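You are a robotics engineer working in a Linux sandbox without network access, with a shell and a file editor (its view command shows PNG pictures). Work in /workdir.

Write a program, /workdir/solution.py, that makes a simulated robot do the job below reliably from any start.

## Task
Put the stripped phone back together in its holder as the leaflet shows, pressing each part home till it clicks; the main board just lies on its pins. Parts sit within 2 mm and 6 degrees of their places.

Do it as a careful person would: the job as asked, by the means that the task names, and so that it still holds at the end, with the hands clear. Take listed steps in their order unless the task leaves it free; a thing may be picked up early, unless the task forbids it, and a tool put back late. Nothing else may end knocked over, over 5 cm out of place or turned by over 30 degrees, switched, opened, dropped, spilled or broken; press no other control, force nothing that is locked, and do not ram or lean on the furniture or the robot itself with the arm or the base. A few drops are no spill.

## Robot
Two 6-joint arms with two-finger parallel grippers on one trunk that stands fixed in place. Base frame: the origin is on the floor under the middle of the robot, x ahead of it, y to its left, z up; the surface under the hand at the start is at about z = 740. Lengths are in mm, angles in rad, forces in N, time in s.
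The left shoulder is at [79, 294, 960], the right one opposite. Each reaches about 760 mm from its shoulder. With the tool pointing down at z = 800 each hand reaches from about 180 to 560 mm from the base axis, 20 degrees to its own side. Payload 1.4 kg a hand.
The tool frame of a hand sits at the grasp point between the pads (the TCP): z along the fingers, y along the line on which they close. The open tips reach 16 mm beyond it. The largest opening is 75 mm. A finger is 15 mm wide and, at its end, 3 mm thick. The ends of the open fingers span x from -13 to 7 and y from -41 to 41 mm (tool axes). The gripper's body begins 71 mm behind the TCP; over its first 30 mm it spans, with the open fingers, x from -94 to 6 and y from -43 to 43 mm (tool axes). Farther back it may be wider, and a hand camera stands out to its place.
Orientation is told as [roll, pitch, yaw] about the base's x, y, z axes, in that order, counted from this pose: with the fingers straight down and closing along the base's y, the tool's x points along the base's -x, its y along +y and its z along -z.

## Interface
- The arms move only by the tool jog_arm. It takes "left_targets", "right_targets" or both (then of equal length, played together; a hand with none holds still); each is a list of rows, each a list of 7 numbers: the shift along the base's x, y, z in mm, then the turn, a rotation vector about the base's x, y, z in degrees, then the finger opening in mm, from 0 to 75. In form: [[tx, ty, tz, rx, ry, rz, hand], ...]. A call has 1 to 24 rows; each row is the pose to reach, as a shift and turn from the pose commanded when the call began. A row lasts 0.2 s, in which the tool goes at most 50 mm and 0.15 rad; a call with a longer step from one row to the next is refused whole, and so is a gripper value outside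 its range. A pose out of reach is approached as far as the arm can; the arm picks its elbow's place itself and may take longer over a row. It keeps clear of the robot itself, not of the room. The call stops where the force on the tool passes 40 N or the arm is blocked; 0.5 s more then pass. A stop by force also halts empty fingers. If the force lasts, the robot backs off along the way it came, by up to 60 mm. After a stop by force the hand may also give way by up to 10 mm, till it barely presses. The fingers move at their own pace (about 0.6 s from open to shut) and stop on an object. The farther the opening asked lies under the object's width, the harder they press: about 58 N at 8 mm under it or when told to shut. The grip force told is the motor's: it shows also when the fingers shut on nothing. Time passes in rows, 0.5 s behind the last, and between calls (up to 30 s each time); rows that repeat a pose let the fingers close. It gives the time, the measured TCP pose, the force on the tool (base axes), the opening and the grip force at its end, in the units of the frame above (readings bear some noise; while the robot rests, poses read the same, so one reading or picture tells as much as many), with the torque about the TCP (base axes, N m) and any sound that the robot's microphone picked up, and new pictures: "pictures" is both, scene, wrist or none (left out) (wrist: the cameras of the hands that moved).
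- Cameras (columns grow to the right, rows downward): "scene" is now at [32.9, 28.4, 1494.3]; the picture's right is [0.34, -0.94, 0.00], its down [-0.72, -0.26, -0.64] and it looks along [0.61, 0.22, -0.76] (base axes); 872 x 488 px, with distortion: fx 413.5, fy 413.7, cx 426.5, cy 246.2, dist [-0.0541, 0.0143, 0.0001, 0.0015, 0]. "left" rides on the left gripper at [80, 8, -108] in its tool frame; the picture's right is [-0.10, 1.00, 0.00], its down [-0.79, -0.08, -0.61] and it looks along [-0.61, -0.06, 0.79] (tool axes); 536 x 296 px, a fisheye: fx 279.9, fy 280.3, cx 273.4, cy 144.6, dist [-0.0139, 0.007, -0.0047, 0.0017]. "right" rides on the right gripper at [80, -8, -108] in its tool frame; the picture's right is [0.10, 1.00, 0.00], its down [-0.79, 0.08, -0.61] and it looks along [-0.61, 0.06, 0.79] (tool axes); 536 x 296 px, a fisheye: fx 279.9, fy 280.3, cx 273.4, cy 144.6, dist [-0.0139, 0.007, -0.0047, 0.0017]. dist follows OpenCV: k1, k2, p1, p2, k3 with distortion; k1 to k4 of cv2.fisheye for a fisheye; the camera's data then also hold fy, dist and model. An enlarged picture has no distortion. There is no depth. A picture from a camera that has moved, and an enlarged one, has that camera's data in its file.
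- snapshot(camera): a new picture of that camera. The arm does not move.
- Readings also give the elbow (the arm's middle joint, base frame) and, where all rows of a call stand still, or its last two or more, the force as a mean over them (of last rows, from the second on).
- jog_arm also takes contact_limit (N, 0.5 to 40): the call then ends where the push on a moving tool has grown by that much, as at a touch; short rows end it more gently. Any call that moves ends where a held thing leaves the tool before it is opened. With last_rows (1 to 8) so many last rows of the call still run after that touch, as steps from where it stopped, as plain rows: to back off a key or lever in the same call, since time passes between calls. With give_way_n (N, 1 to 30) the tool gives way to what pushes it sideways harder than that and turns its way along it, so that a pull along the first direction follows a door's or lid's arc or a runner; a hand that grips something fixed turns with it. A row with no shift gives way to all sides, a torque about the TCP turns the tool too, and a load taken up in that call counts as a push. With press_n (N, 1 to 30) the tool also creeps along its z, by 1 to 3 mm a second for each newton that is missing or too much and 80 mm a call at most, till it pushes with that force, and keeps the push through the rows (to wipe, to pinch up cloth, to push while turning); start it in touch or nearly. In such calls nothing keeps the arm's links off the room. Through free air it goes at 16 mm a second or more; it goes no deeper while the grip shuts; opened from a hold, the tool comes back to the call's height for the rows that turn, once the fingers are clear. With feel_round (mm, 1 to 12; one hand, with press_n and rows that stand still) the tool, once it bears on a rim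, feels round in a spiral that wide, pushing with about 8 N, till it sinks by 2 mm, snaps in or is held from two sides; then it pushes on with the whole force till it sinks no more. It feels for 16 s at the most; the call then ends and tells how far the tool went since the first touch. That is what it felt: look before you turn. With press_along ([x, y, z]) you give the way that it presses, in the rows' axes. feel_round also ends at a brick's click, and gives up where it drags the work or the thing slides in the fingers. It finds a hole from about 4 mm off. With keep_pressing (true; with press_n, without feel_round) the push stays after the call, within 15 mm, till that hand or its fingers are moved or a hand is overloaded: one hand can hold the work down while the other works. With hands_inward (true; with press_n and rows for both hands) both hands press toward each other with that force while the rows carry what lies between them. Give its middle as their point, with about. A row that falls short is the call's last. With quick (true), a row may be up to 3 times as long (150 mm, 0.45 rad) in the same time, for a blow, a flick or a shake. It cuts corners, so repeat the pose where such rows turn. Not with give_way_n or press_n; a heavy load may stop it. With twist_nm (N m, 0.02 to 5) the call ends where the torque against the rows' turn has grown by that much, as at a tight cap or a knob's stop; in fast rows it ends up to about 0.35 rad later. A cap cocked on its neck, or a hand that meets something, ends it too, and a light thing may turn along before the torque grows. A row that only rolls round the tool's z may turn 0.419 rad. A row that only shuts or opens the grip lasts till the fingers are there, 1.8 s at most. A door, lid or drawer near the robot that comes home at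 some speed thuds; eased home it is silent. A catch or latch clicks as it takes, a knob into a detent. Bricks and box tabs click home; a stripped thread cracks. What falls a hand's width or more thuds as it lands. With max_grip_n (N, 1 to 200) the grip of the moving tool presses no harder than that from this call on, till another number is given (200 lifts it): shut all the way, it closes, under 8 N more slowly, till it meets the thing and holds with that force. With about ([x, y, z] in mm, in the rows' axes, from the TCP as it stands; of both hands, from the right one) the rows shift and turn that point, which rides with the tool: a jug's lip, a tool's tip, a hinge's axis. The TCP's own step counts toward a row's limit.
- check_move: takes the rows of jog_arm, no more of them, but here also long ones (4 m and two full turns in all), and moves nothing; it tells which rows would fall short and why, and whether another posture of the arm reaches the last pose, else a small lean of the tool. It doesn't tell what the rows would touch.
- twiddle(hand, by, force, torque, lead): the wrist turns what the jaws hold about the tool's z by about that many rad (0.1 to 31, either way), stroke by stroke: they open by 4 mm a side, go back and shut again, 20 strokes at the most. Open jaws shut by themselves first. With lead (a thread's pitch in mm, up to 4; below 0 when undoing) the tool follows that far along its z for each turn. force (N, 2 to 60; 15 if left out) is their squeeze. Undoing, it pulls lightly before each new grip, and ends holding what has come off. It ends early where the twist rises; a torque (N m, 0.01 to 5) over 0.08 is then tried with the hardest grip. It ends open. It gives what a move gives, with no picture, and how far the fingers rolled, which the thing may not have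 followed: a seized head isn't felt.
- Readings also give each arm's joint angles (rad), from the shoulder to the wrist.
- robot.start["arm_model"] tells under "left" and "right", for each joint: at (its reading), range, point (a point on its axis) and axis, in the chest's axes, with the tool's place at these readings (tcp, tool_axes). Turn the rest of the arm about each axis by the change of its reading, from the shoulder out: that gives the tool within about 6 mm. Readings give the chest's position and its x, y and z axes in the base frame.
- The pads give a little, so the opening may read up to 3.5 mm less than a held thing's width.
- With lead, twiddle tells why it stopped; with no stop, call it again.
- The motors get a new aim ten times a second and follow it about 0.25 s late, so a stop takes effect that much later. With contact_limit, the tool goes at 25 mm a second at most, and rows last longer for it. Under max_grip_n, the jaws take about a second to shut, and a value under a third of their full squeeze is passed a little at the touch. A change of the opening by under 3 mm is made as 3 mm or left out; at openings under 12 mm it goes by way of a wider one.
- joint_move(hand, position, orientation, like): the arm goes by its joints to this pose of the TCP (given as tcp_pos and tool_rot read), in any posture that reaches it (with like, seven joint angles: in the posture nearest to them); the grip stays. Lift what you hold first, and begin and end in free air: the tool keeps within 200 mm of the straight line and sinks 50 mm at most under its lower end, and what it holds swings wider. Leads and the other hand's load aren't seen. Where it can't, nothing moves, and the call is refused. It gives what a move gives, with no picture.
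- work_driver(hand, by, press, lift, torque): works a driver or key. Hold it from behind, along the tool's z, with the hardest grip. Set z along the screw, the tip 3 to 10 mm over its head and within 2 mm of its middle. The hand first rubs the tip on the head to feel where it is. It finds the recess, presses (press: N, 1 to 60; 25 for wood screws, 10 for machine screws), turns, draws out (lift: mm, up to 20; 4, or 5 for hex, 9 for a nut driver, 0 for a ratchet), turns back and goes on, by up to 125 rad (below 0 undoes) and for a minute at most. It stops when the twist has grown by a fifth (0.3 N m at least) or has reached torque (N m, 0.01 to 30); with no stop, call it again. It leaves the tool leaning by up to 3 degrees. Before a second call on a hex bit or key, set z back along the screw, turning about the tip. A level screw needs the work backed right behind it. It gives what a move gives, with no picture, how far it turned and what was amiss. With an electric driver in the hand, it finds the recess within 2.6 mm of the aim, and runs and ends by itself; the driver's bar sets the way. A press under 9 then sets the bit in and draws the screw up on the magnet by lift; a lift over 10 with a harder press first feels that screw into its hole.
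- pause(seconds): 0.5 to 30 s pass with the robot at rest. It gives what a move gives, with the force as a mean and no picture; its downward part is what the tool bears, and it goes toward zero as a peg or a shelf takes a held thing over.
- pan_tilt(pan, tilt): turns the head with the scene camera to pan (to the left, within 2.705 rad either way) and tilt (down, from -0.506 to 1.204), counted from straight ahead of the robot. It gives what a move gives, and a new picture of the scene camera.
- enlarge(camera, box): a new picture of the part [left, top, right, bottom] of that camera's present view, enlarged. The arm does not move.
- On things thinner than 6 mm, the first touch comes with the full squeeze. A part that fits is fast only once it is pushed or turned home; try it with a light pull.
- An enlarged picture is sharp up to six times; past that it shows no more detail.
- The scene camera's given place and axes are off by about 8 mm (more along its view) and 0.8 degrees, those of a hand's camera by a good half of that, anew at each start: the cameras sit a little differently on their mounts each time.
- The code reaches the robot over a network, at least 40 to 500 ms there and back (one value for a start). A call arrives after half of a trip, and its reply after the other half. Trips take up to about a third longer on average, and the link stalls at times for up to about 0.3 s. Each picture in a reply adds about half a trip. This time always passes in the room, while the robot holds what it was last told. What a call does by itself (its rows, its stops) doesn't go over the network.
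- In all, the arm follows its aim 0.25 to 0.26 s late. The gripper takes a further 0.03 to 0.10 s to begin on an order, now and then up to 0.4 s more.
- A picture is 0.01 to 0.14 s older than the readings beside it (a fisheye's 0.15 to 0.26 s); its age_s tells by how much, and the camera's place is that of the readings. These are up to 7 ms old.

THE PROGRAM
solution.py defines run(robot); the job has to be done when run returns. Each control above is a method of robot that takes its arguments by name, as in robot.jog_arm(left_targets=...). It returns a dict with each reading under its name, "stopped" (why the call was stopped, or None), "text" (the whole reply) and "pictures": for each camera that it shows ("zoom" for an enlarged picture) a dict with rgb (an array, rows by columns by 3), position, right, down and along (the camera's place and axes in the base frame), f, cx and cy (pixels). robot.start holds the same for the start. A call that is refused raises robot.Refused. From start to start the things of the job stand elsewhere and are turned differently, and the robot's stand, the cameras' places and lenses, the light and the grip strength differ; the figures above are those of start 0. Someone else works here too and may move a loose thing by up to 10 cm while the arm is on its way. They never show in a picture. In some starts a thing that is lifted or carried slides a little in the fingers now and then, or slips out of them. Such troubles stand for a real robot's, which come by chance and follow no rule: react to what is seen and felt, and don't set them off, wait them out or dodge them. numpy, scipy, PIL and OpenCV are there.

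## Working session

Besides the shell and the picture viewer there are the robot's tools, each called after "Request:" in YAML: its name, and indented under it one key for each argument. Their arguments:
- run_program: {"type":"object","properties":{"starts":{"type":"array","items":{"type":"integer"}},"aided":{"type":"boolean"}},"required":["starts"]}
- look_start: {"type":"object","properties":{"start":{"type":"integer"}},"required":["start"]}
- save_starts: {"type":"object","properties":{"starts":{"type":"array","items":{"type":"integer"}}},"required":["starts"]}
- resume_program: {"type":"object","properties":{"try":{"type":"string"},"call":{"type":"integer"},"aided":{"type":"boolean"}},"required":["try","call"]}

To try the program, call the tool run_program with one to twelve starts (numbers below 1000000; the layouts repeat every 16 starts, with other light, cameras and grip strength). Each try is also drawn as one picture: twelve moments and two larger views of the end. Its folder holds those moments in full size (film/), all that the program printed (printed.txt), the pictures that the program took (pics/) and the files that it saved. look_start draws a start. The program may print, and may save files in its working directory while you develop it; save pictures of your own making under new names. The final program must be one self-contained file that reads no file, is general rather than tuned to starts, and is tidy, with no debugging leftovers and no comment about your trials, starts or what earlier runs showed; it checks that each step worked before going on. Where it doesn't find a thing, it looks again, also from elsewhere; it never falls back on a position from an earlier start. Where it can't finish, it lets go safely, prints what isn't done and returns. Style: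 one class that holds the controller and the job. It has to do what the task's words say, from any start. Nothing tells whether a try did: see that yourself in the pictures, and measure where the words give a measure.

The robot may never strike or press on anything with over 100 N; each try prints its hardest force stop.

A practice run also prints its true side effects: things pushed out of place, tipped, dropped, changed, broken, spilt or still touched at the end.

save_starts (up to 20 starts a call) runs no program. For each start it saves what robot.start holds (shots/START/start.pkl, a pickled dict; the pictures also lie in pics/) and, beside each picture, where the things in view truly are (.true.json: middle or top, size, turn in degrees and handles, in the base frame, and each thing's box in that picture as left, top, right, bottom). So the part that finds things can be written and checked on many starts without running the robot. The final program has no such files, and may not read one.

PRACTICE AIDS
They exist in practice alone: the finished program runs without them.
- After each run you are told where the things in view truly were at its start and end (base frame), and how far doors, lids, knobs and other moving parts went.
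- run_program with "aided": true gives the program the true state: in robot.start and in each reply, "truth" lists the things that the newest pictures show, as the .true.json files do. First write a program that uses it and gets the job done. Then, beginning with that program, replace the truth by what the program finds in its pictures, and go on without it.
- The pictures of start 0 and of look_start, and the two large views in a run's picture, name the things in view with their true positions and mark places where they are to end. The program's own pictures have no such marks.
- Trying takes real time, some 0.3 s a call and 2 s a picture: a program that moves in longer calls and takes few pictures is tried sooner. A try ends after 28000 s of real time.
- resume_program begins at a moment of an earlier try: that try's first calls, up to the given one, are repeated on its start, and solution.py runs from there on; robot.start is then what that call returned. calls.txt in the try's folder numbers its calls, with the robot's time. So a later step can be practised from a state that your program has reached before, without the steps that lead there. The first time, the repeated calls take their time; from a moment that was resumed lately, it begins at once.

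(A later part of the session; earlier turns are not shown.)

```bash
cd /workdir && cat p2.py p3.py
```

```text
# ------------------------------------------------------------------------------------------ vision

def view_of(picture):
    """An enlarged picture as a pinhole view."""
    return Record(rgb=cv2.GaussianBlur(picture["rgb"].astype(np.float32), (0, 0), 0.8), f=picture["f"],
                  centre=np.array([picture["cx"], picture["cy"]]), size=np.array(picture["rgb"].shape[1::-1]),
                  given=camera_of(picture))


def camera_of(picture):
    return axes_at([picture["right"], picture["down"], picture["along"]], picture["position"])


def project(view, points):
    return points[..., :2] / np.maximum(points[..., 2:], 5) * view.f + view.centre


def inside(view, spots, margin=5):
    return ((spots > margin) & (spots < view.size - margin)).all(-1)


def render(scene, rays):
    """What the camera's rays meet among (model, pose) pairs: its depth, pair, solid, material and tone."""
    met = Record(depth=np.full(len(rays), 1e6), pair=np.full(len(rays), -1), solid=np.zeros(len(rays), int),
                 material=np.zeros(len(rays), int), shade=np.zeros(len(rays)))
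    for index, (model, place) in enumerate(scene):
        back = inv(place)
        depth, solid, level = trace(model, back[None, :3, 3], rays @ back[:3, :3].T)
        near = depth < met.depth
        met.depth[near], met.pair[near], met.solid[near] = depth[near], index, solid[near]
        met.material[near], met.shade[near] = model.materials[solid[near]], model.shade * (1 - level[near])
    met.tone = TONES[met.material] - np.outer(met.shade, [1, 0, 0])
    return met


def samples_of(view, place, edges, counts):
    """Points on edges that are in the picture, with their spots and normals there and how a twist moves them."""
    edge = np.repeat(np.arange(len(counts)), counts)
    share = (np.arange(len(edge)) - (np.cumsum(counts) - counts)[edge] + 0.5) / counts[edge]
    along = edges[edge, 1] - edges[edge, 0]
    points = edges[edge, 0] + along * share[:, None]
    seen = apply(place, points)
    spots = project(view, seen)
    normals = (project(view, apply(place, points + 1e-3 * along)) - spots)[:, ::-1] * [-1, 1]
    normals /= norm(normals, axis=1, keepdims=True) + 1e-12
    scale = view.f / seen[:, 2]
    pull = np.c_[normals, -(normals * seen[:, :2]).sum(1) / seen[:, 2]] @ place[:3, :3] * scale[:, None]
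    samples = Record(edge=edge, points=points, depth=seen[:, 2], spots=spots, normals=normals, scale=scale,
                     slopes=np.c_[pull, np.cross(points, pull)])
    return only(samples, inside(view, spots) & (seen[:, 2] > 30))


def only(record, kept):
    return Record(**{key: value[kept] for key, value in vars(record).items()})


def outline(view, model, place, others=()):
    """Samples of the model's edges that show, each with the step in tone that is expected across it."""
    ends = project(view, apply(place, model.edges))
    counts = np.clip(norm(ends[:, 1] - ends[:, 0], axis=1) / 8 + 0.82, 0, 80).astype(int)
    samples = samples_of(view, place, model.edges, counts)
    sides = [render([(model, place), *others],
                    np.c_[(samples.spots + way * samples.normals - view.centre) / view.f, np.ones(len(samples.edge))])
             for way in (-0.4, 0.4)]
    own = [(side.pair == 0) & (side.solid == model.owners[samples.edge]) & (np.abs(side.depth - samples.depth) < 0.8)
           for side in sides]
    hidden = [(side.depth < samples.depth - 0.8) | (MATERIALS[side.material] == "hand") for side in sides]
    samples.step = sides[1].tone - sides[0].tone
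    samples.unsure = (SHINY[sides[0].material] | SHINY[sides[1].material]) & (np.abs(samples.step[:, 0]) < 0.7)
    toward = inv(place)[:3, 3] - samples.points
    shaded = (model.feet[samples.edge] & (np.abs(sides[0].depth - sides[1].depth) < 0.6)
              & (toward[:, 2] < 0.9 * norm(toward, axis=1)))
    return only(samples, (own[0] != own[1]) & ~hidden[0] & ~hidden[1] & ~shaded & (norm(samples.step, axis=1) > 0.2))


def finger_outline(view, opening, place):
    """Samples of the outlines of both fingers, for the tool at that place."""
    edges = np.array([stretch[:2] for stretch in FINGER_OUTLINE]) + [0, opening / 2, 0]
    samples = samples_of(view, place, np.vstack([edges, edges[:, ::-1] * [1, -1, 1]]),
                         np.array([stretch[2] for stretch in FINGER_OUTLINE] * 2))
    samples.step = np.tile([1.0, 0, 0], (len(samples.edge), 1))
    samples.unsure = np.zeros(len(samples.edge), bool)
    return samples


def profiles(view, samples, reach):
    """Across each sample: the offsets, the picture's slope there, and how well that is the expected step."""
    offsets = np.arange(-reach - 1, reach + 1.1)
    lines = samples.spots[:, None] + offsets[:, None] * samples.normals[:, None]
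    aside = samples.normals[:, None, ::-1] * [1, -1]
    colours = sum(pixels(view.rgb, lines + way * aside) for way in (-2, 0, 2)) / 3
    tone = tones(colours)
    change = tone[:, 2:] - tone[:, :-2]
    way = samples.step * ~np.outer(samples.unsure, [True, False, False])
    free = 0.5 * samples.unsure
    match = (change @ way[..., None])[..., 0] + np.abs(change[..., 0]) * free[:, None]
    return offsets[1:-1], colours[:, 2:] - colours[:, :-2], match / np.hypot(norm(way, axis=1), free)[:, None]


def sweep(view, samples, spread, reach):
    """The twist within that spread that lays the samples best on edges, sought three directions at a time."""
    offsets, _, match = profiles(view, samples, reach)
    match = np.clip(match, 0, 0.15) + 0.1 * np.clip(match, 0, 1)
    match = cv2.GaussianBlur(match, (2 * (reach // 4) + 1, 1), reach / 12 + 0.3)
    root = np.linalg.cholesky(spread)
    _, sizes, ways = np.linalg.svd(samples.slopes @ root, full_matrices=False)
    ways = ways @ root.T * np.minimum(3, 0.7 * reach * np.sqrt(len(match)) / (sizes + 1e-9))[:, None]
    grid = np.mgrid[-1:1:17j, -1:1:17j, -1:1:13j].reshape(3, -1).T
    best = np.zeros(6)
    for first, span in ((0, 1), (3, 1), (0, 0.3), (2, 0.4)):
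        twists = best + span * grid @ ways[first:first + 3]
        index = np.clip(np.rint(twists @ samples.slopes.T - offsets[0]).astype(int), 0, len(offsets) - 1)
        score = match[np.arange(len(match)), index].mean(1)
        best = twists[np.argmax(score * (1 - 0.01 * ((twists @ inv(spread)) * twists).sum(1)))]
    return best


def edge_offsets(view, samples, reach):
    """Where the edge near each sample lies, and whether there is one."""
    offsets, slope, match = profiles(view, samples, reach + 1)
    rows = np.arange(len(match))
    peak = (match * np.exp(-0.5 * (offsets / reach) ** 2))[:, 1:-1].argmax(1) + 1
    found = match[rows, peak] > 0.04
    height = (slope @ slope[rows, peak][..., None])[..., 0]
    for _ in range(2):
        peak = np.clip(peak + height[rows[:, None], peak[:, None] + [-1, 0, 1]].argmax(1) - 1, 1, len(offsets) - 2)
    before, top, after = (height[rows, peak + k] for k in (-1, 0, 1))
    found &= (top >= before) & (top >= after)
    return offsets[peak] + 0.5 * (before - after) / np.minimum(before - 2 * top + after, -1e-9), found


def fit(view, sampler, guess, spread):
    """Fit the edges that the sampler gives for a pose to the picture, near a guess with that covariance.
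    Gives the pose, its covariance, and the share and number of the samples that agree."""
    result = Record(place=guess, spread=spread, share=0.0, count=0)
    samples = sampler(guess)
    if len(samples.edge) < 12:
        return result
    reach = min(60, 3 * np.sqrt(np.mean((samples.slopes @ spread) * samples.slopes) * 6))
    place, narrowing = guess, 1.0
    while reach * narrowing > 5 and len(samples.edge) >= 12:
        place = place @ motion(sweep(view, samples, spread * narrowing ** 2, int(reach * narrowing) + 2))
        samples = sampler(place)
        narrowing *= 0.4
    prior = np.diag(np.r_[np.zeros(6), 4.0])
    prior[:6, :6] = inv(spread)
    unit = max(1, 0.18 * np.median(samples.scale)) if len(samples.edge) else 1
    for stage, reach in enumerate(np.rint(unit * np.array([4.5, 3, 3]))):
        if len(samples.edge) < 12:
            return result
        offsets, found = edge_offsets(view, samples, reach)
        matrix = np.c_[samples.slopes, -np.tanh(3 * samples.step[:, 0]) * ~samples.unsure]
        start = np.r_[twist_of(inv(place) @ guess), 0]
        noise = 0.25 + np.bincount(samples.edge)[samples.edge] * ((0.04 * samples.scale) ** 2 + 0.02)
        change = np.zeros(7)
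        for width in (1, 0.6, 0.4, 0.3, 0.3, 0.3):
            weights = found / (1 + ((offsets - matrix @ change) / (width * reach)) ** 2) ** 2 / noise
            information = matrix.T * weights @ matrix
            change = solve(information + prior, matrix.T @ (weights * offsets) + prior @ start)
        place = place @ motion(change[:6])
        agree = found & (np.abs(offsets - matrix @ change) < 1.2 * unit)
        samples = sampler(place) if stage == 0 else moved(samples, change[:6])
    spread = inv(information + prior)[:6, :6]
    return Record(place=place, spread=spread, share=agree.mean(), count=len(agree))


def moved(samples, twist):
    samples.spots = samples.spots + samples.normals * (samples.slopes @ twist)[:, None]
    return samples


def search(view, item, middle, span, swing=np.pi, count=1):
    """The likeliest poses of an item that lies on the level of a pose, within a span of it: the picture is
    laid flat on the item's top and matched with a drawing of the item, turned all ways."""
    cell = min(item.size[:2].mean() / 20, 2.5)
    half = int(norm(item.size[:2]) / 2 / cell + 7)
    level = middle @ pose(z=item.size[2])

    def grid(nx, ny):
        y, x = np.mgrid[-ny:ny + 1, -nx:nx + 1] * cell
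        return apply(level, np.dstack([x, y, 0 * x]))

    steps = (np.array(span) / cell).astype(int)
    spots = project(view, grid(*steps + half))
    blur = 0.35 * cell * view.f / level[2, 3]
    flat = cv2.GaussianBlur(tones(pixels(cv2.GaussianBlur(view.rgb, (0, 0), blur), spots)), (0, 0), 0.6)
    slope = np.array(np.gradient(flat, axis=(0, 1))) * inside(view, spots, 2)[..., None]
    slope /= np.sqrt((slope ** 2).sum((0, 3), keepdims=True) + 0.05 ** 2)
    feature = -(np.gradient(slope[0], axis=0) + np.gradient(slope[1], axis=1)).astype(np.float32)
    rays = grid(half, half).reshape(-1, 3)
    best = np.zeros(2 * steps[::-1] + 1, np.float32)
    angles = np.zeros_like(best)
    swing = min(swing, np.pi / item.turns) if item.turns else 0
    for angle in np.linspace(-swing, swing, 2 * int(np.ceil(swing / 0.132)) + 1):
        met = render([(item.model, middle @ pose(yaw=angle))], rays)
        for gleam in (0.4, -0.5) if SHINY[item.model.materials[0]] else (0,):
            drawing = met.tone - TONES[0] + np.outer(SHINY[met.material], [gleam, 0, 0])
            drawing = cv2.GaussianBlur(drawing.reshape(2 * half + 1, -1, 3).astype(np.float32), (0, 0), 0.7)
            weight = np.sqrt((np.array(np.gradient(drawing, axis=(0, 1))) ** 2).sum((0, 3))).sum()
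            score = cv2.matchTemplate(feature, drawing, cv2.TM_CCORR) / weight
            angles[score > best] = angle
            best = np.maximum(best, score)
    found = []
    for _ in range(count):
        _, score, _, (x, y) = cv2.minMaxLoc(best)
        found.append((score, middle @ pose(*(np.array([x, y]) - steps) * cell, 0, angles[y, x])))
        cv2.circle(best, (x, y), 8, 0, -1)
    return found


# -------------------------------------------------------------------------------------- kinematics

JOINTS = [0, 1, 3, 4, 5, 6]
SHOULDER = np.arange(6) == 1
STIFFNESS = np.array([80, 80, 85, 16, 8, 8]) * 1e3
FRICTION = np.array([[17, 60, 28, 21, 18, 21], [17, 42, 26, 21, 18, 21]]) * 1e-3
SCATTER = np.array([1.5, 3.5, 4.5, 2.8, 1.8, 1.6]) * 1e-3
PULSE_SHARE = 0.44
SLIDING_SHARE = np.array([0.3, 0.5, 0.4, 0.55, 0.55, 0.5])


def forward(arm, angles):
    """The tool's pose in the base frame, and the twist of the TCP for each joint."""
    chain, axes, points = arm.chest, [], []
    for axis, point, turn in zip(arm.axes, arm.points, angles - arm.zero):
        axes.append(chain[:3, :3] @ axis)
        points.append(apply(chain, point))
        step = motion([0, 0, 0, *axis * turn])
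        step[:3, 3] = point - step[:3, :3] @ point
        chain = chain @ step
    tool = chain @ arm.tool
    return tool, np.vstack([np.cross(axes, tool[:3, 3] - points).T, np.transpose(axes)])


def shift_and_turn(start, end):
    return np.r_[end[:3, 3] - start[:3, 3], twist_of(end @ inv(start))[3:]]


def backward(arm, target, angles=(0.3, 0.8, 1.3, 0.8, 1.57, 0)):
    """The joint angles for a pose in the base frame, or None."""
    angles, weights = np.array(angles, float), np.repeat([1, 200], 3)
    for _ in range(40):
        tool, jacobian = forward(arm, angles)
        error, jacobian = weights * shift_and_turn(tool, target), jacobian * weights[:, None]
        if norm(error) < 0.01:
            return angles
        step = solve(jacobian.T @ jacobian + 20 * np.eye(6), jacobian.T @ error)
        angles = angles + step * min(1, 0.4 / np.abs(step).max())
        angles[2] = max(angles[2], 0.05)
    return None


def leeway(arm, angles):
    """How far the joints are from their limits and the elbow from being straight."""
    if angles is None:
        return -1.0
    return min((angles - arm.range[:, 0]).min(), (arm.range[:, 1] - angles).min(), (angles[2] - 0.25) / 3.2)


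def tool_read(reading, name):
    turn = Rotation.from_euler("xyz", reading[name + "_tool_rot"]).as_matrix() @ np.diag([-1, 1, -1])
    return axes_at(turn.T, reading[name + "_tcp_pos"])
```

```bash
cd /workdir && wc p4.py && sed -n 1,420p p4.py
```

```text
  439  2731 23773 p4.py


# ------------------------------------------------------------------------------------------ the job

SAFE = 38.0
HOVER = 16.0
PARKED = np.array([-0.3, 0.05, 1.8, 1.25, 1.57, -0.3])
WOBBLE = variances(0.7, 0.7, 0.7, 0.004, 0.004, 0.004)


class Trouble(Exception):
    """A step has not worked."""


class PhoneAssembly:
    """Finds the parts, and puts them into the phone one by one.

    A Kalman filter holds the phone's place in the base frame and, for each arm, the offsets of its joints, of its
    camera, and what remains near its present posture. Every picture of a thing at a known height corrects it.
    """

    def __init__(self, robot):
        self.robot = robot
        self.reading = robot.start
        self.arms = [self.new_arm(name, 4 + 18 * k) for k, name in enumerate(("left", "right"))]
        self.frames = {name: np.array(picture["rgb"].shape[1::-1]) for name, picture in robot.start["pictures"].items()}
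        self.state = np.zeros(40)
        self.spread = variances(12, 12, 12, 0.02, *([0.035] * 6 + [0.8] * 3 + [0.006] * 3 + [0.7] * 3 + [0.004] * 3) * 2)
        self.places = {}
        self.seated = []
        self.clicks = 0

    def new_arm(self, name, first):
        model, picture = self.reading["arm_model"][name], self.reading["pictures"][name]
        zero = np.array(model["at"])[JOINTS]
        return Record(name=name, side=1 if name == "right" else -1, zero=zero, range=np.array(model["range"])[JOINTS],
                      axes=np.array(model["axis"])[JOINTS], points=np.array(model["point"])[JOINTS],
                      tool=axes_at(model["tool_axes"], model["tcp"]),
                      chest=axes_at(self.reading["chest axes"], self.reading["chest position"]),
                      lens=Record(f=picture["f"], centre=np.array([picture["cx"], picture["cy"]])),
                      mount=inv(tool_read(self.reading, name)) @ camera_of(picture),
                      offsets=slice(first, first + 6), slack=slice(first + 6, first + 12), local=slice(first + 12, first + 18),
                      command=zero, angles=zero, opening=min(75.0, self.reading[name + "_opening"]),
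                      friction=FRICTION.copy(), load=None)

    # -- where things are

    def tool(self, arm, angles=None, change=0):
        state = self.state + change
        angles = arm.angles if angles is None else angles
        flange = forward(arm, angles + state[arm.offsets])[0]
        return inv(pose(*state[:4])) @ flange @ motion(state[arm.slack] + state[arm.local])

    def camera(self, arm, change=0):
        return self.tool(arm, change=change) @ arm.mount

    def angles_for(self, arm, tool):
        angles = backward(arm, pose(*self.state[:4]) @ tool @ inv(motion(self.state[arm.slack] + self.state[arm.local])))
        return None if angles is None else angles - self.state[arm.offsets]

    def nearest(self, arm, tool):
        """The angles for that pose, drawn toward the shoulder as far as is needed to reach it."""
        inward = (apply(inv(pose(*self.state[:4])) @ arm.chest, arm.points[0]) - tool[:3, 3]) * [1, 1, 0]
        for share in np.arange(0, 0.4, 0.02):
            angles = self.angles_for(arm, pose(*inward * share) @ tool)
            if leeway(arm, angles) > 0.13:
                return angles
        raise Trouble("the place is out of reach")

    def width(self, arm):
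        return self.reading[arm.name + "_opening"]

    def lowest(self, arm, angles):
        """The height of the lowest point of the hand and of what it holds."""
        points = hand_points(arm.opening)
        if arm.load:
            points = np.vstack([points, apply(arm.load.place, PARTS[arm.load.name].model.edges[:, 0])])
        return apply(self.tool(arm, angles), points)[:, 2].min()

    def raised(self, arm, angles, height):
        """These angles with the shoulder raised till nothing is under that height."""
        for _ in range(3):
            angles = angles - SHOULDER * max(0, height - self.lowest(arm, angles)) / 540
        return angles

    def things(self, but=None):
        return [(HOLDER.model, np.eye(4))] + [(PARTS[name].model, place) for name, place in self.places.items() if name != but]

    def clearance(self, tool, opening, but=None):
        points = apply(tool, hand_points(opening))
        return min(gap(model, apply(inv(place), points)) for model, place in self.things(but))

    # -- moving

    def play(self, arm, path, opening=None, **options):
        """Command these joint angles, one set to a row."""
        arm.opening = arm.opening if opening is None else float(np.clip(opening, 0, 75))
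        for first in range(0, len(path), 24):
            start, part_of_path = forward(arm, arm.command)[0], path[first:first + 24]
            rows = [[*shift_and_turn(start, forward(arm, angles)[0]) * np.repeat([1, 180 / np.pi], 3), arm.opening]
                    for angles in part_of_path]
            arm.command = part_of_path[-1]
            self.take(self.robot.jog_arm(**{arm.name + "_targets": np.array(rows).tolist()}, **options))
            if self.reading["stopped"]:
                raise Trouble(f"the {arm.name} arm was stopped ({self.reading['stopped']})")

    def take(self, reading):
        """Take in new readings; what was learned about a posture fades as the arm leaves it."""
        self.reading = reading
        self.clicks += str(reading.get("heard")).count("snap")
        for arm in self.arms:
            angles = backward(arm, tool_read(reading, arm.name), np.array(reading[arm.name + "_joint angles"])[JOINTS])
            kept = np.exp(-norm(angles - arm.angles) / 0.3)
            self.state[arm.local] *= kept
            self.spread[arm.local] *= kept
            self.spread[:, arm.local] *= kept
            self.spread[arm.local, arm.local] += (1 - kept ** 2) * WOBBLE
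            arm.angles = angles

    def steps(self, arm, start, end, pace=1.0):
        move = shift_and_turn(forward(arm, start)[0], forward(arm, end)[0])
        size = max(norm(move[:3]) / 40, norm(move[3:]) / 0.125, np.abs(end - start).max() / 0.125)
        return ramp(start, end, int(size / pace) + 1)

    def move(self, arm, *corners, opening=None, pace=1.0):
        """Go through these sets of angles, and in the end as much farther as friction holds the joints back."""
        corners = [arm.command, *corners]
        path = [angles for start, end in zip(corners, corners[1:]) if norm(end - start) > 1e-3
                for angles in self.steps(arm, start, end, pace)]
        goal, way = corners[-1], np.zeros(6)
        for angles in [arm.angles, *path]:
            way = np.where(np.abs(goal - angles) > 0.012, np.sign(goal - angles), way)
        beyond = goal + SLIDING_SHARE * way * arm.friction[(way > 0).astype(int), np.arange(6)]
        self.play(arm, path + [beyond] * 2 + [goal], opening)

    def travel(self, arm, goal, opening=None, height=SAFE):
        """Go to these angles over everything on the mat."""
        for other in self.arms:
            if other is not arm and goal is not PARKED and norm(other.command - PARKED) > 0.3:
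                self.travel(other, PARKED)
        way = [self.raised(arm, angles, height) for angles in [arm.command, *self.steps(arm, arm.command, goal)]]
        self.move(arm, *way, goal, opening=opening)

    def lift(self, arm, height):
        """Raise the shoulder till the hand and its load are really that high."""
        for more in (10, 18, 26):
            if self.lowest(arm, arm.angles) < height:
                self.move(arm, self.raised(arm, arm.angles, height + more))

    def relax(self, arm):
        """Take the strain off the joints, so that their play rests in its middle."""
        if np.abs((arm.command - arm.angles) / FRICTION.mean(0)).max() > 0.12:
            self.play(arm, [arm.angles])

    def nudge(self, arm, step):
        """Turn joints by small steps with a pulse that just overcomes their friction, and learn how great that is."""
        rest, way = arm.angles, np.sign(step)
        kind = (way > 0).astype(int), np.arange(6)
        self.play(arm, [rest + way * arm.friction[kind] + step / PULSE_SHARE, rest], quick=True)
        gone = (arm.angles - rest) * way
        short = np.where(gone < 0.001, np.abs(step) + 0.001, np.abs(step) - gone) * np.abs(way)
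        arm.friction[kind] = np.clip(arm.friction[kind] + 0.8 * np.clip(short, -0.007, 0.007),
                                     0.5 * FRICTION[kind], 2 * FRICTION[kind])

    def line_up(self, arm, held, goal, weights, tolerance, above=0.0):
        """Nudge a pose in the hand to a goal, or so far above it that lowering the shoulder takes it there.
        Gives the error that remains, by these weights."""
        for attempt in itertools.count():
            error, slope = slopes(lambda change: twist_of(inv(goal) @ self.tool(arm, arm.angles + change) @ held), 6)
            mix = np.eye(6)
            if above:
                mix[:, 2] -= slope[:, 1] / slope[2, 1] * (np.arange(6) != 2)
            mix *= np.array(weights)[:, None]
            error, slope = mix @ error - [0, 0, weights[2] * above, 0, 0, 0], mix @ slope
            if norm(error) < tolerance * (1 + attempt / 12) or attempt == 24:
                return norm(error), attempt
            options = []
            for chosen in list(itertools.product([False, True], repeat=6))[1:]:
                step, free = np.zeros(6), slope[:, chosen]
                step[list(chosen)] = -solve(free.T @ free + 60 * np.eye(sum(chosen)), free.T @ error)
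                options.append((norm(error + slope @ step) ** 2 + 0.4 * norm(free * SCATTER[list(chosen)]) ** 2, step))
            step = min(options, key=lambda option: option[0])[1]
            if np.abs(step).max() > 0.03:
                self.move(arm, arm.angles + step * np.where(SHOULDER & (step > 0), 0.6, 1))
            else:
                self.nudge(arm, step * np.where(SHOULDER & (step > 0), 0.8, 1))

    def hover(self, arm, tool, height, opening=None):
        """Come to rest over a pose of the tool, with only the shoulder raised."""
        goal = self.angles_for(arm, tool)
        if leeway(arm, goal) < 0:
            raise Trouble("the place is out of reach")
        self.travel(arm, self.raised(arm, goal, height), opening)

    def grip(self, arm, opening):
        self.play(arm, [arm.command] * 5, opening)

    # -- looking

    def enlarge(self, camera, middle, width, height):
        limit = self.frames[camera]
        size = np.minimum([width, height], limit)
        corner = np.clip(middle - size / 2, 0, limit - size)
        return view_of(self.robot.enlarge(camera=camera, box=[int(v) for v in (*corner, *corner + size)])["pictures"]["zoom"])

    def look(self, arm, points, widest=200):
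        """An enlarged picture of these points from a hand's camera."""
        self.relax(arm)
        seen = apply(inv(self.camera(arm)), points)
        aside = norm(seen[:, :2], axis=1, keepdims=True)
        spots = seen[:, :2] / aside * np.arctan2(aside, seen[:, 2:]) * arm.lens.f + arm.lens.centre
        size = np.clip(np.ptp(spots, axis=0).max(), 90, widest)
        return self.enlarge(arm.name, (spots.min(0) + spots.max(0)) / 2, size, size)

    def scene_of(self, arm, but=None):
        """What may hide a thing from a hand's camera, in that camera's axes."""
        back = inv(self.camera(arm))
        tool = back @ self.tool(arm)
        scene = hand_scene(tool, self.width(arm)) + [(model, back @ place) for model, place in self.things(but)[but is None:]]
        if arm.load and arm.load.name != but:
            scene.append((PARTS[arm.load.name].model, tool @ arm.load.place))
        return scene

    def observe(self, arm, view, name, place, own, needed=0.6):
        """Fit a part, or without a name the holder, near a place that is known to within its own covariance.
        Corrects the filter, and gives the fit with its pose in the phone's axes; None if it is not there."""
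        model, others = PARTS.get(name, HOLDER).model, self.scene_of(arm, name)

        def mismatch(change, seen):
            return twist_of(inv(seen) @ inv(self.camera(arm, change)) @ place)

        guess = inv(self.camera(arm)) @ place
        slope = slopes(lambda change: mismatch(change, guess), 40)[1]
        prior = slope @ self.spread @ slope.T + own
        result = self.match(view, name, model, others, guess, prior)
        if result.share < needed:
            return None
        gain = self.spread @ slope.T @ inv(prior)
        change = np.zeros(40)
        for _ in range(4):
            change = gain @ (slope @ change - mismatch(change, result.place))
        self.state = self.state + change
        self.spread = self.spread - gain @ (prior - result.spread) @ gain.T
        result.place = self.camera(arm) @ result.place
        return result

    def match(self, view, name, model, others, guess, prior):
        return fit(view, lambda place: outline(view, model, place, others), guess, prior)

    def survey(self):
        """Find the holder and the parts with the scene camera."""
        for arm in self.arms:
            self.travel(arm, PARKED, 75, -np.inf)
        view = view_of(self.robot.pan_tilt(pan=0.0, tilt=0.97)["pictures"]["scene"])
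        _, holder = search(view, HOLDER, inv(view.given) @ pose(500, 0, 740 - MAT), (220, 320))[0]
        middle, scale = project(view, holder[:3, 3]), view.f / holder[2, 3]
        wide = self.enlarge("scene", middle, 640 * scale, 360 * scale)
        result = self.match(wide, None, HOLDER.model, [], holder, variances(4, 4, 14, 0.015, 0.015, 0.06))
        holder = wide.given @ result.place
        self.state[:4] = *holder[:3, 3], yaw_of(holder)
        for name in sorted(PARTS, key=lambda name: SHINY[PARTS[name].model.materials].all()):
            level = result.place @ pose(z=MAT if name == "back cover" else STAND)
            for score, place in search(wide, PARTS[name], level, (290, 150), count=6):
                place = inv(result.place) @ place
                if all(norm(place[:2, 3] - other[:2, 3]) > 15 for other in self.places.values()):
                    self.places[name] = place
                    break

    def calibrate(self, arm):
        """Find how the hand's camera sits from the fingers, and the joints' offsets from views of the holder."""
        self.travel(arm, self.nearest(arm, fingers_at((arm.side * 170, -85, 50), arm.side * -1.0, -0.4, 0)), 66)
        view = self.look(arm, apply(self.tool(arm), [[6, -48, 20], [6, 48, 20], [-40, 0, -22]]))
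        tool = inv(arm.mount)
        result = fit(view, lambda place: finger_outline(view, self.width(arm), place), tool,
                     carried(variances(4, 4, 6, 0.008, 0.008, 0.008), arm.mount))
        if result.share < 0.8:
            raise Trouble("the fingers are not to be seen")
        arm.mount = inv(result.place)
        for number, (y, z, turn, lean) in enumerate([(-35, 60, -1.2, -0.5), (-35, 45, 0.4, 0.3), (10, 30, 0, 0.55)]):
            self.travel(arm, self.nearest(arm, fingers_at((0, y, z), arm.side * turn, lean, 0)), 75)
            view = self.look(arm, stack(rect(0, 0, 70, 150), 0))
            if number == 0:
                back = inv(self.camera(arm))
                _, found = search(view, HOLDER, back, (50, 50), 0.14)[0]
                self.state[arm.local] = twist_of(inv(self.tool(arm)) @ inv(inv(back) @ found) @ self.tool(arm))
                self.absorb(arm)
            if not self.observe(arm, view, None, np.eye(4), 1e-6 * np.eye(6)):
                raise Trouble("the holder is not to be seen")

    def absorb(self, arm):
        """Move the state, without making it surer, so that it explains a large local error."""
        target = self.tool(arm)
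        self.state[arm.local] = 0
        for _ in range(3):
            error, slope = slopes(lambda change: twist_of(inv(target) @ self.tool(arm, change=change)), 40)
            own = variances(1, 1, 10, 0.05, 0.05, 0.05)
            self.state = self.state - self.spread @ slope.T @ solve(slope @ self.spread @ slope.T + own, error)

    # -- planning

    def plans(self, name):
        """Ways to take a part from where it lies and put it into its seat, the best first."""
        item, place, found = PARTS[name], self.places[name], []
        for arm, quarter, lean in itertools.product(self.arms, range(4), np.radians(np.arange(-34, 43, 4))):
            turn = quarter * np.pi / 2
            width = item.size[quarter % 2]
            if width > 66:
                continue
            grasp = fingers_at((0, 0, item.size[2]), turn, lean, item.grip)
            seat = self.angles_for(arm, item.seat @ grasp)
            if leeway(arm, seat) < 0.04:
                continue
            for yaw in np.arange(0, 2 * np.pi, 2 * np.pi / (item.turns or 12)):
                start = place @ pose(yaw=yaw)
                room = min(leeway(arm, seat), leeway(arm, self.angles_for(arm, start @ grasp)))
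                if room < 0.04:
                    continue
                clear = min(self.clearance(pose(z=item.mouth / 2) @ item.seat @ grasp, width + 3, name),
                            self.clearance(start @ grasp, width + 12, name))
                cost = lean + 0.5 * abs(lean) + 300 * max(0, 0.14 - room) ** 2 + max(0, 0.3 - clear)
                found.append(Record(arm=arm, grasp=grasp, start=start, width=width, turn=turn, lean=lean, cost=cost, room=room, clear=clear))
        return sorted(found, key=lambda plan: plan.cost)

    # -- the steps

    def corners(self, name, place, margin):
        size = PARTS[name].size
        return apply(place, prism(rect(0, 0, *size[:2] + 2 * margin), -1, size[2] + 1))

    def pick(self, name, plan):
        arm, item, place = plan.arm, PARTS[name], plan.start
        self.hover(arm, place @ plan.grasp, place[2, 3] + item.size[2] + 14, plan.width + 14)
        view = self.look(arm, self.corners(name, place, 8))
        result = self.observe(arm, view, name, place, variances(2, 2, 0.2, 0.004, 0.004, 0.04 if item.turns else 1e-3))
        if not result:
            raise Trouble(f"the {name} is not where it was")
        place = self.places[name] = result.place
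        frame = pose(z=item.size[2], yaw=plan.turn)
        held = inv(plan.grasp) @ frame
        self.note("over", self.line_up(arm, held, place @ frame, [0.3, 0.5, 0.05, 8, 10, 10], 1.0, above=12))
        self.note("pick", self.line_up(arm, held, place @ frame, [0.4, 0.5, 0.9, 8, 10, 10], 0.6))
        self.relax(arm)
        self.grip(arm, plan.width - 4)
        off = twist_of(inv(place @ frame) @ self.tool(arm) @ held)
        self.note("gripped", off, self.width(arm), self.reading[arm.name + "_gripper_force"])
        if not plan.width - 3.2 < self.width(arm) < plan.width + 1.5:
            raise Trouble(f"the {name} was not gripped")
        arm.load = Record(name=name, place=held @ inv(motion(off * [0, 1, 1, 1, 0, 0])) @ inv(frame),
                          spread=carried(variances(0.25, 0.6, 0.6, 0.04, 0.01, 0.01 if item.turns else 1e-3), frame))
        del self.places[name]

    def check_load(self, arm, view):
        """Measure how the part sits in the fingers."""
        load, back = arm.load, inv(self.camera(arm)) @ self.tool(arm)
        result = self.match(view, load.name, PARTS[load.name].model, self.scene_of(arm, load.name), back @ load.place, load.spread)
        if result.share < 0.3:
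            raise Trouble(f"the {load.name} is not in the fingers")
        self.note("in hand", twist_of(inv(back @ load.place) @ result.place))
        load.place = inv(back) @ result.place

    def offset(self, arm, held, goal):
        return twist_of(inv(goal) @ self.tool(arm) @ held)

    def unsettle(self, arm):
        """A push bends the arm by more than its readings tell."""
        self.spread[arm.local, arm.local] += 2 * WOBBLE

    def touch_down(self, arm, held, goal):
        """Lower the shoulder alone till the hand bears lightly, and shake the friction out of the wrist."""
        aim = arm.angles + SHOULDER * (arm.friction[1, 1] + 0.008 + self.offset(arm, held, goal)[2] / 500)
        shake = arm.friction.mean(0) * [0.8, 0, 0, 1, 1, 1]
        ways = [[1, 0, 0, 1, 1, 1], [-1, 0, 0, 1, -1, -1], [1, 0, 0, -1, 1, -1], [-1, 0, 0, -1, -1, 1]]
        self.play(arm, ramp(arm.angles, aim, 5) + [aim] * 2 + list(aim + shake * ways) + [aim])
        self.unsettle(arm)

    def look_over(self, arm, name):
        """Look at a part's seat, and at the part if it is in the fingers."""
        points = self.corners(name, PARTS[name].seat, 15)
        if arm.load:
            points = np.vstack([points, self.corners(name, self.tool(arm) @ arm.load.place, 3)])
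        view = self.look(arm, points)
        if not self.observe(arm, view, None, np.eye(4), 1e-6 * np.eye(6), 0.5):
            raise Trouble("the holder is not to be seen")
        if arm.load:
            self.check_load(arm, view)
        return view

    def insert(self, arm, name):
        item = PARTS[name]
        mouth, reach = item.seat @ pose(z=item.mouth), item.size[:2] / 2
        weights = [1, 1, 0.12, reach[1], reach[0], norm(reach)]
        self.hover(arm, mouth @ inv(arm.load.place), item.seat[2, 3] + HOVER)
        for tolerance, above in ((0.8, 6), (0.4, 5)):
            self.look_over(arm, name)
            self.note("lined up", self.line_up(arm, arm.load.place, mouth, weights, tolerance, above))
        self.note("hover", self.offset(arm, arm.load.place, item.seat))
        self.touch_down(arm, arm.load.place, item.seat)
        self.note("down", self.offset(arm, arm.load.place, item.seat))
        self.look_over(arm, name)
        self.note("seen", self.offset(arm, arm.load.place, item.seat), self.true(name))

    def release(self, arm, name):
        self.places[name] = self.tool(arm) @ arm.load.place
        self.grip(arm, self.width(arm) + 5)
        arm.load = None
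        self.lift(arm, self.places[name][2, 3] + PARTS[name].size[2] + 5)
        self.unsettle(arm)

    def inspect(self, arm, name):
        view = self.look_over(arm, name)
        result = self.observe(arm, view, name, PARTS[name].seat @ pose(z=1), variances(1, 1, 1.5, 0.07, 0.07, 0.04), 0.4)
        if result:
            self.note("inspected", twist_of(inv(PARTS[name].seat) @ result.place), self.true(name))

    def press(self, arm, name, turn, lean, spot=(0, 0)):
        """Press on a spot of the part's top with the fingertips, harder and harder till it clicks."""
        item, clicks = PARTS[name], self.clicks
        top = item.seat @ pose(*spot, item.size[2] + 1)
        held = inv(fingers_at((0, 0, 0), turn, lean, 0.01))
        self.grip(arm, 12 if item.size.max() >= 18 else 4)
```

```bash
cd /workdir && sed -n 420,440p p4.py; echo -----; cat dev.py; echo -----; cat x1.py; echo -----; cat x2.py; echo ----; cat mk.sh; echo ----; cat ov.py; ls runs runs/020*; cat vt.py
```

```text
        self.grip(arm, 12 if item.size.max() >= 18 else 4)
        if norm(self.offset(arm, held, top)[:2]) > 15:
            self.hover(arm, top @ inv(held), top[2, 3] + 12)
        self.note("to press", self.line_up(arm, held, top, [1, 1, 0.1, 5, 5, 2], 0.9, above=7))
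        self.touch_down(arm, held, top)
        self.note("touched", self.offset(arm, held, top))
        rest, (tool, jacobian) = arm.command, forward(arm, arm.angles)
        lever = tool[:3, :3] @ held[:3, 3]
        give = jacobian.T @ np.r_[0, 0, -1, np.cross(lever, [0, 0, -1])] / STIFFNESS
        for force in (8, 12, 16, 19, 22):
            if self.clicks == clicks:
                self.play(arm, ramp(arm.command, rest + force * give, 3 if force < 9 else 2) + [rest + force * give] * 2)
                self.note("force", force, self.reading[arm.name + "_mean force"], self.offset(arm, held, top), ((arm.command - arm.angles) * 1e3).round().astype(int).tolist())
        self.play(arm, ramp(arm.command, rest, 4))
        self.lift(arm, top[2, 3] + 5)
        self.unsettle(arm)
        return self.clicks > clicks

    def note(self, *words):
        pass
-----


import pickle, time, base64
CHECKPOINT = ''
np.set_printoptions(precision=2, suppress=True, linewidth=200)
NAMES = {'main board': 'main board', 'shield': 'processor shield', 'camera': 'camera unit', 'earpiece': 'earpiece unit', 'charging port': 'charging port unit',
         'loudspeaker': 'loudspeaker unit', 'motor': 'vibration motor', 'battery': 'slim battery', 'back cover': 'back cover'}


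class Counting:
    def __init__(s, robot):
        s.r = robot; s.start = robot.start; s.Refused = robot.Refused; s.calls = 0; s.zooms = 0; s.truth = {}; s.log = []; s.real = []
    def __getattr__(s, k):
        def call(**kw):
            t = time.time(); r = getattr(s.r, k)(**kw); s.real.append(time.time() - t); s.calls += 1; s.zooms += k == 'enlarge'
            for t in r.get('truth') or []: s.truth[t['name']] = t
            s.log.append((k, kw, {a: b for a, b in r.items() if a != 'pictures'}))
            return r
        return call


def fmt(w):
    if isinstance(w, tuple): return '(' + ' '.join(map(fmt, w)) + ')'
    if isinstance(w, np.ndarray) and w.shape == (6,): return str(w * [1, 1, 1, 57.3, 57.3, 57.3])
    if isinstance(w, (float, np.floating)): return f'{w:.2f}'
    return str(w)


class Dev(PhoneAssembly):
    def __init__(s, robot):
        s.fits = []; s.t0 = time.time(); s.moves = []; s.cks = {}; s.extra = []
        if CHECKPOINT:
            s.__dict__.update(pickle.loads(base64.b64decode(CHECKPOINT))); s.robot = Counting(robot); s.robot.calls = s.call0
            for a in s.arms: a.__dict__.setdefault('friction', FRICTION.copy())
        else: super().__init__(Counting(robot))
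    def keep(s):
        d = {k: v for k, v in s.__dict__.items() if k not in ('robot', 'fits', 't0', 'moves', 'cks', 'extra')}
        d['reading'] = {k: v for k, v in s.reading.items() if k != 'pictures'}; d['call0'] = s.robot.calls
        s.cks[s.robot.calls] = pickle.dumps(d)
    def true(s, name):
        t = s.robot.truth.get(NAMES[name]); return t and (t['centre'], t['yaw'], t.get('tilt'), t['foot_top_z'])
    def note(s, *w):
        s.keep()
        print(f'[{s.robot.calls} {s.reading["time"]:.0f}s]', *map(fmt, w))
    def match(s, view, name, model, others, guess, prior):
        r = super().match(view, name, model, others, guess, prior)
        keys = {id(HOLDER.model): 'holder', id(FINGER): 'finger', id(PALM): 'palm', **{id(p.model): n for n, p in PARTS.items()}}
        s.fits.append(dict(n=s.robot.zooms - 1, call=s.robot.calls, name=name, others=[(keys[id(m)], p) for m, p in others], guess=guess, prior=prior, place=r.place, share=r.share))
        s.note(f'fit#{len(s.fits) - 1}', name, r.share, r.count, twist_of(inv(guess) @ r.place), 'sd', np.sqrt(np.diag(r.spread))[:3])
        return r
    def nudge(s, arm, step):
        before = arm.angles; fr = arm.friction.copy()
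        super().nudge(arm, step)
        s.moves.append((arm.name, step, arm.angles - before, fr, s.robot.calls))
    def take(s, reading):
        super().take(reading)
        if reading.get('heard'): s.note('HEARD', reading['heard'])
        if reading.get('stopped'): s.note('STOPPED', reading['stopped'])
    def save(s):
        pickle.dump(dict(fits=s.fits, moves=s.moves, log=s.robot.log, state=s.state, extra=s.extra, cks=s.cks, real=s.robot.real), open('log.pkl', 'wb'))
        print('calls', s.robot.calls, 'zooms', s.robot.zooms, 'real', round(time.time() - s.t0), 'cpu', round(time.process_time()))
-----
def run(robot):
    job = Dev(robot)
    try:
        if not CHECKPOINT:
            job.survey()
            for arm in job.arms:
                job.calibrate(arm); job.note('state', job.state[:4], (job.state[arm.offsets] * 1e3).round(0).tolist(), job.state[arm.slack])
        job.clicks = 0
        for a in job.arms: a.friction = FRICTION.copy()
        for name in ['main board', 'shield', 'battery', 'back cover']:
            P = job.plans(name); p = P[0]
            job.note('=====', name, p.arm.name, p.turn, np.degrees(p.lean), p.cost, p.room, p.clear)
            job.pick(name, p); job.insert(p.arm, name); job.release(p.arm, name); job.inspect(p.arm, name)
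            job.places[name] = PARTS[name].seat
            if name != 'main board':
                job.press(p.arm, name, p.turn, p.lean); job.inspect(p.arm, name)
        for spot in (0, 40), (0, -40):
            job.press(p.arm, name, p.turn, p.lean + (0.15 if spot[1] > 0 else -0.1), spot); job.inspect(p.arm, name)
    except Trouble as e: print(e)
    finally:
        job.save()
-----
class X(Dev):
    def grip(s, arm, opening):
        if opening < 30:
            if s.mode == 'two': super().grip(arm, 33.5)
            if s.mode == 'slow':
                s.play(arm, [arm.command] * 8, 0, max_grip_n=7); s.note('slow', s.width(arm), s.reading['right_gripper_force'])
                s.play(arm, [arm.command] * 4, 0, max_grip_n=22); return
        s.play(arm, [arm.command] * 5, opening, max_grip_n=200)

def run(robot):
    job = X(robot); arm = job.arms[1]
    try:
        for depth, job.mode in [(4.2, 'direct'), (2.8, 'two'), (2.8, 'slow'), (4.2, 'two'), (4.2, 'slow'), (4.2, 'direct'), (4.2, 'two'), (4.2, 'slow')]:
            PARTS['shield'].grip = depth
            p = [p for p in job.plans('shield') if p.arm is arm][0]
            try: job.pick('shield', p)
            except Trouble as e: print(e); break
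            job.look(arm, job.corners('shield', job.tool(arm) @ arm.load.place, 8)); job.note('=====', depth, job.mode, job.true('shield'), job.width(arm))
            job.places['shield'] = job.tool(arm) @ arm.load.place; job.places['shield'] = pose(*job.places['shield'][:2, 3], STAND, yaw_of(job.places['shield']))
            job.grip(arm, 44); arm.load = None; job.lift(arm, -10)
    finally:
        job.save()
----
#!/bin/sh
# mk.sh [experiment [run call]]: build solution.py; without argument the final program
if [ -n "$1" ]; then cat p1.py p2.py p3.py p4.py dev.py $1 > solution.py; else cat p1.py p2.py p3.py p4.py p5.py > solution.py; fi
if [ -n "$2" ]; then python3 -c "
import pickle,base64
c=pickle.load(open('runs/$2/log.pkl','rb'))['cks'][$3]
s=open('solution.py').read().replace(\"CHECKPOINT = ''\",'CHECKPOINT = '+repr(base64.b64encode(c).decode())); open('solution.py','w').write(s)"; fi
python3 -c "import solution"
----
from vt import *
MODELS={'holder':HOLDER.model,'finger':FINGER,'palm':PALM,**{n:p.model for n,p in PARTS.items()}}
def load(run):
    D=pickle.load(open(run+'/log.pkl','rb')); D['files']=sorted(glob.glob(run+'/pics/*_zoom.png'),key=lambda f:int(f.split('/')[-1].split('_')[0])); D['files']=D['files'][len(D['files'])-sum(k=='enlarge' for k,_,_ in D['log']):]; return D
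def parts(D,k):
    f=D['fits'][k]; v=view_of(loadpic(D['files'][f['n']])); return f,v,MODELS[f['name'] or 'holder'],[(MODELS[a],b) for a,b in f['others']]
if __name__=='__main__':
    D=load(sys.argv[1]); ims=[];lab=[]; sc=float(sys.argv[4]) if len(sys.argv)>4 else 1
    for k in eval(sys.argv[2]):
        if isinstance(k,str): ims.append(overlay(view_of(loadpic(D['files'][int(k)])),[],sc)); lab.append('pic '+k); continue
        f,v,m,o=parts(D,k); ims.append(overlay(v,[outline(v,m,f['place'],o)],sc)); lab.append(f"#{k} pic{f['n']} {f['share']:.2f}")
    sheet(ims,int(sys.argv[3]),'pics/v.png',None,lab)
runs:
002_start0
003_start14
004_start0
005_start0
006_start0
006_start3
007_start0
007_start3
009_start0
009_start1
009_start2
009_start3
009_start4
010_start0
011_start0
012_start0
013_start0
014_start0
015_start0
016_start0
017_start0
018_start0
019_start0
020_start0

runs/020_start0:
calls.txt
film
film.png
log.pkl
pics
printed.txt
solution.py
exec(open('p1.py').read()+open('p2.py').read())
import pickle,sys,time,json,glob
from view import sheet
np.set_printoptions(precision=2,suppress=True,linewidth=200)
def loadrun(run):
    L=pickle.load(open(run+'/log.pkl','rb')); F=sorted(glob.glob(run+'/pics/*_zoom.png'),key=lambda f:int(f.split('/')[-1].split('_')[0]))
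    for l in L:
        if 'n' in l: l['file']=F[l['n']]
    return [l for l in L if 'n' in l]
def loadpic(f):
    p={k:(np.array(v) if isinstance(v,list) else v) for k,v in json.load(open(f[:-4]+'.json')).items()}; p['rgb']=cv2.imread(f)[...,::-1].copy(); return p
def overlay(v,Ss,scale=1.0,g=0.7):
    a=cv2.resize((255*(v.rgb.clip(0,255)/255.)**g).astype(np.uint8),None,fx=scale,fy=scale,interpolation=cv2.INTER_CUBIC)
    for S in Ss:
        if not len(S.spots): continue
        un=max(1,.18*np.median(S.scale)); o,f=edge_offsets(v,S,round(3*un)); o/=un
        for u,ok in zip(S.spots,f&(np.abs(o)<1.3)): cv2.circle(a,tuple(np.round(((u+.5)*scale-.5)*16).astype(int)),14,(0,255,0) if ok else (255,0,0),-1,cv2.LINE_AA,4)
    return a
def sd(*v): return np.diag(np.square(v))
def toolT(st,h):
    T=np.eye(4); T[:3,:3]=Rotation.from_euler('xyz',st[h+'_tool_rot']).as_matrix()@np.diag([-1.,1,-1]); T[:3,3]=st[h+'_tcp_pos']; return T
TF=pose(530,-25,776,-np.pi/2)
TR={'main board':(464,155,-80,754),'shield':(535,80,-58,754),'camera':(595,80,-108,754),'earpiece':(600,-130,-78,754),'charging port':(540,-133,-160,754),'loudspeaker':(480,-130,-65,754),'motor':(475,80,-90,754),'battery':(560,-210,-106,754),'back cover':(578,165,-90,746)}
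def TP(n): x,y,a,z=TR[n]; return pose(x,y,z,np.radians(a))
```

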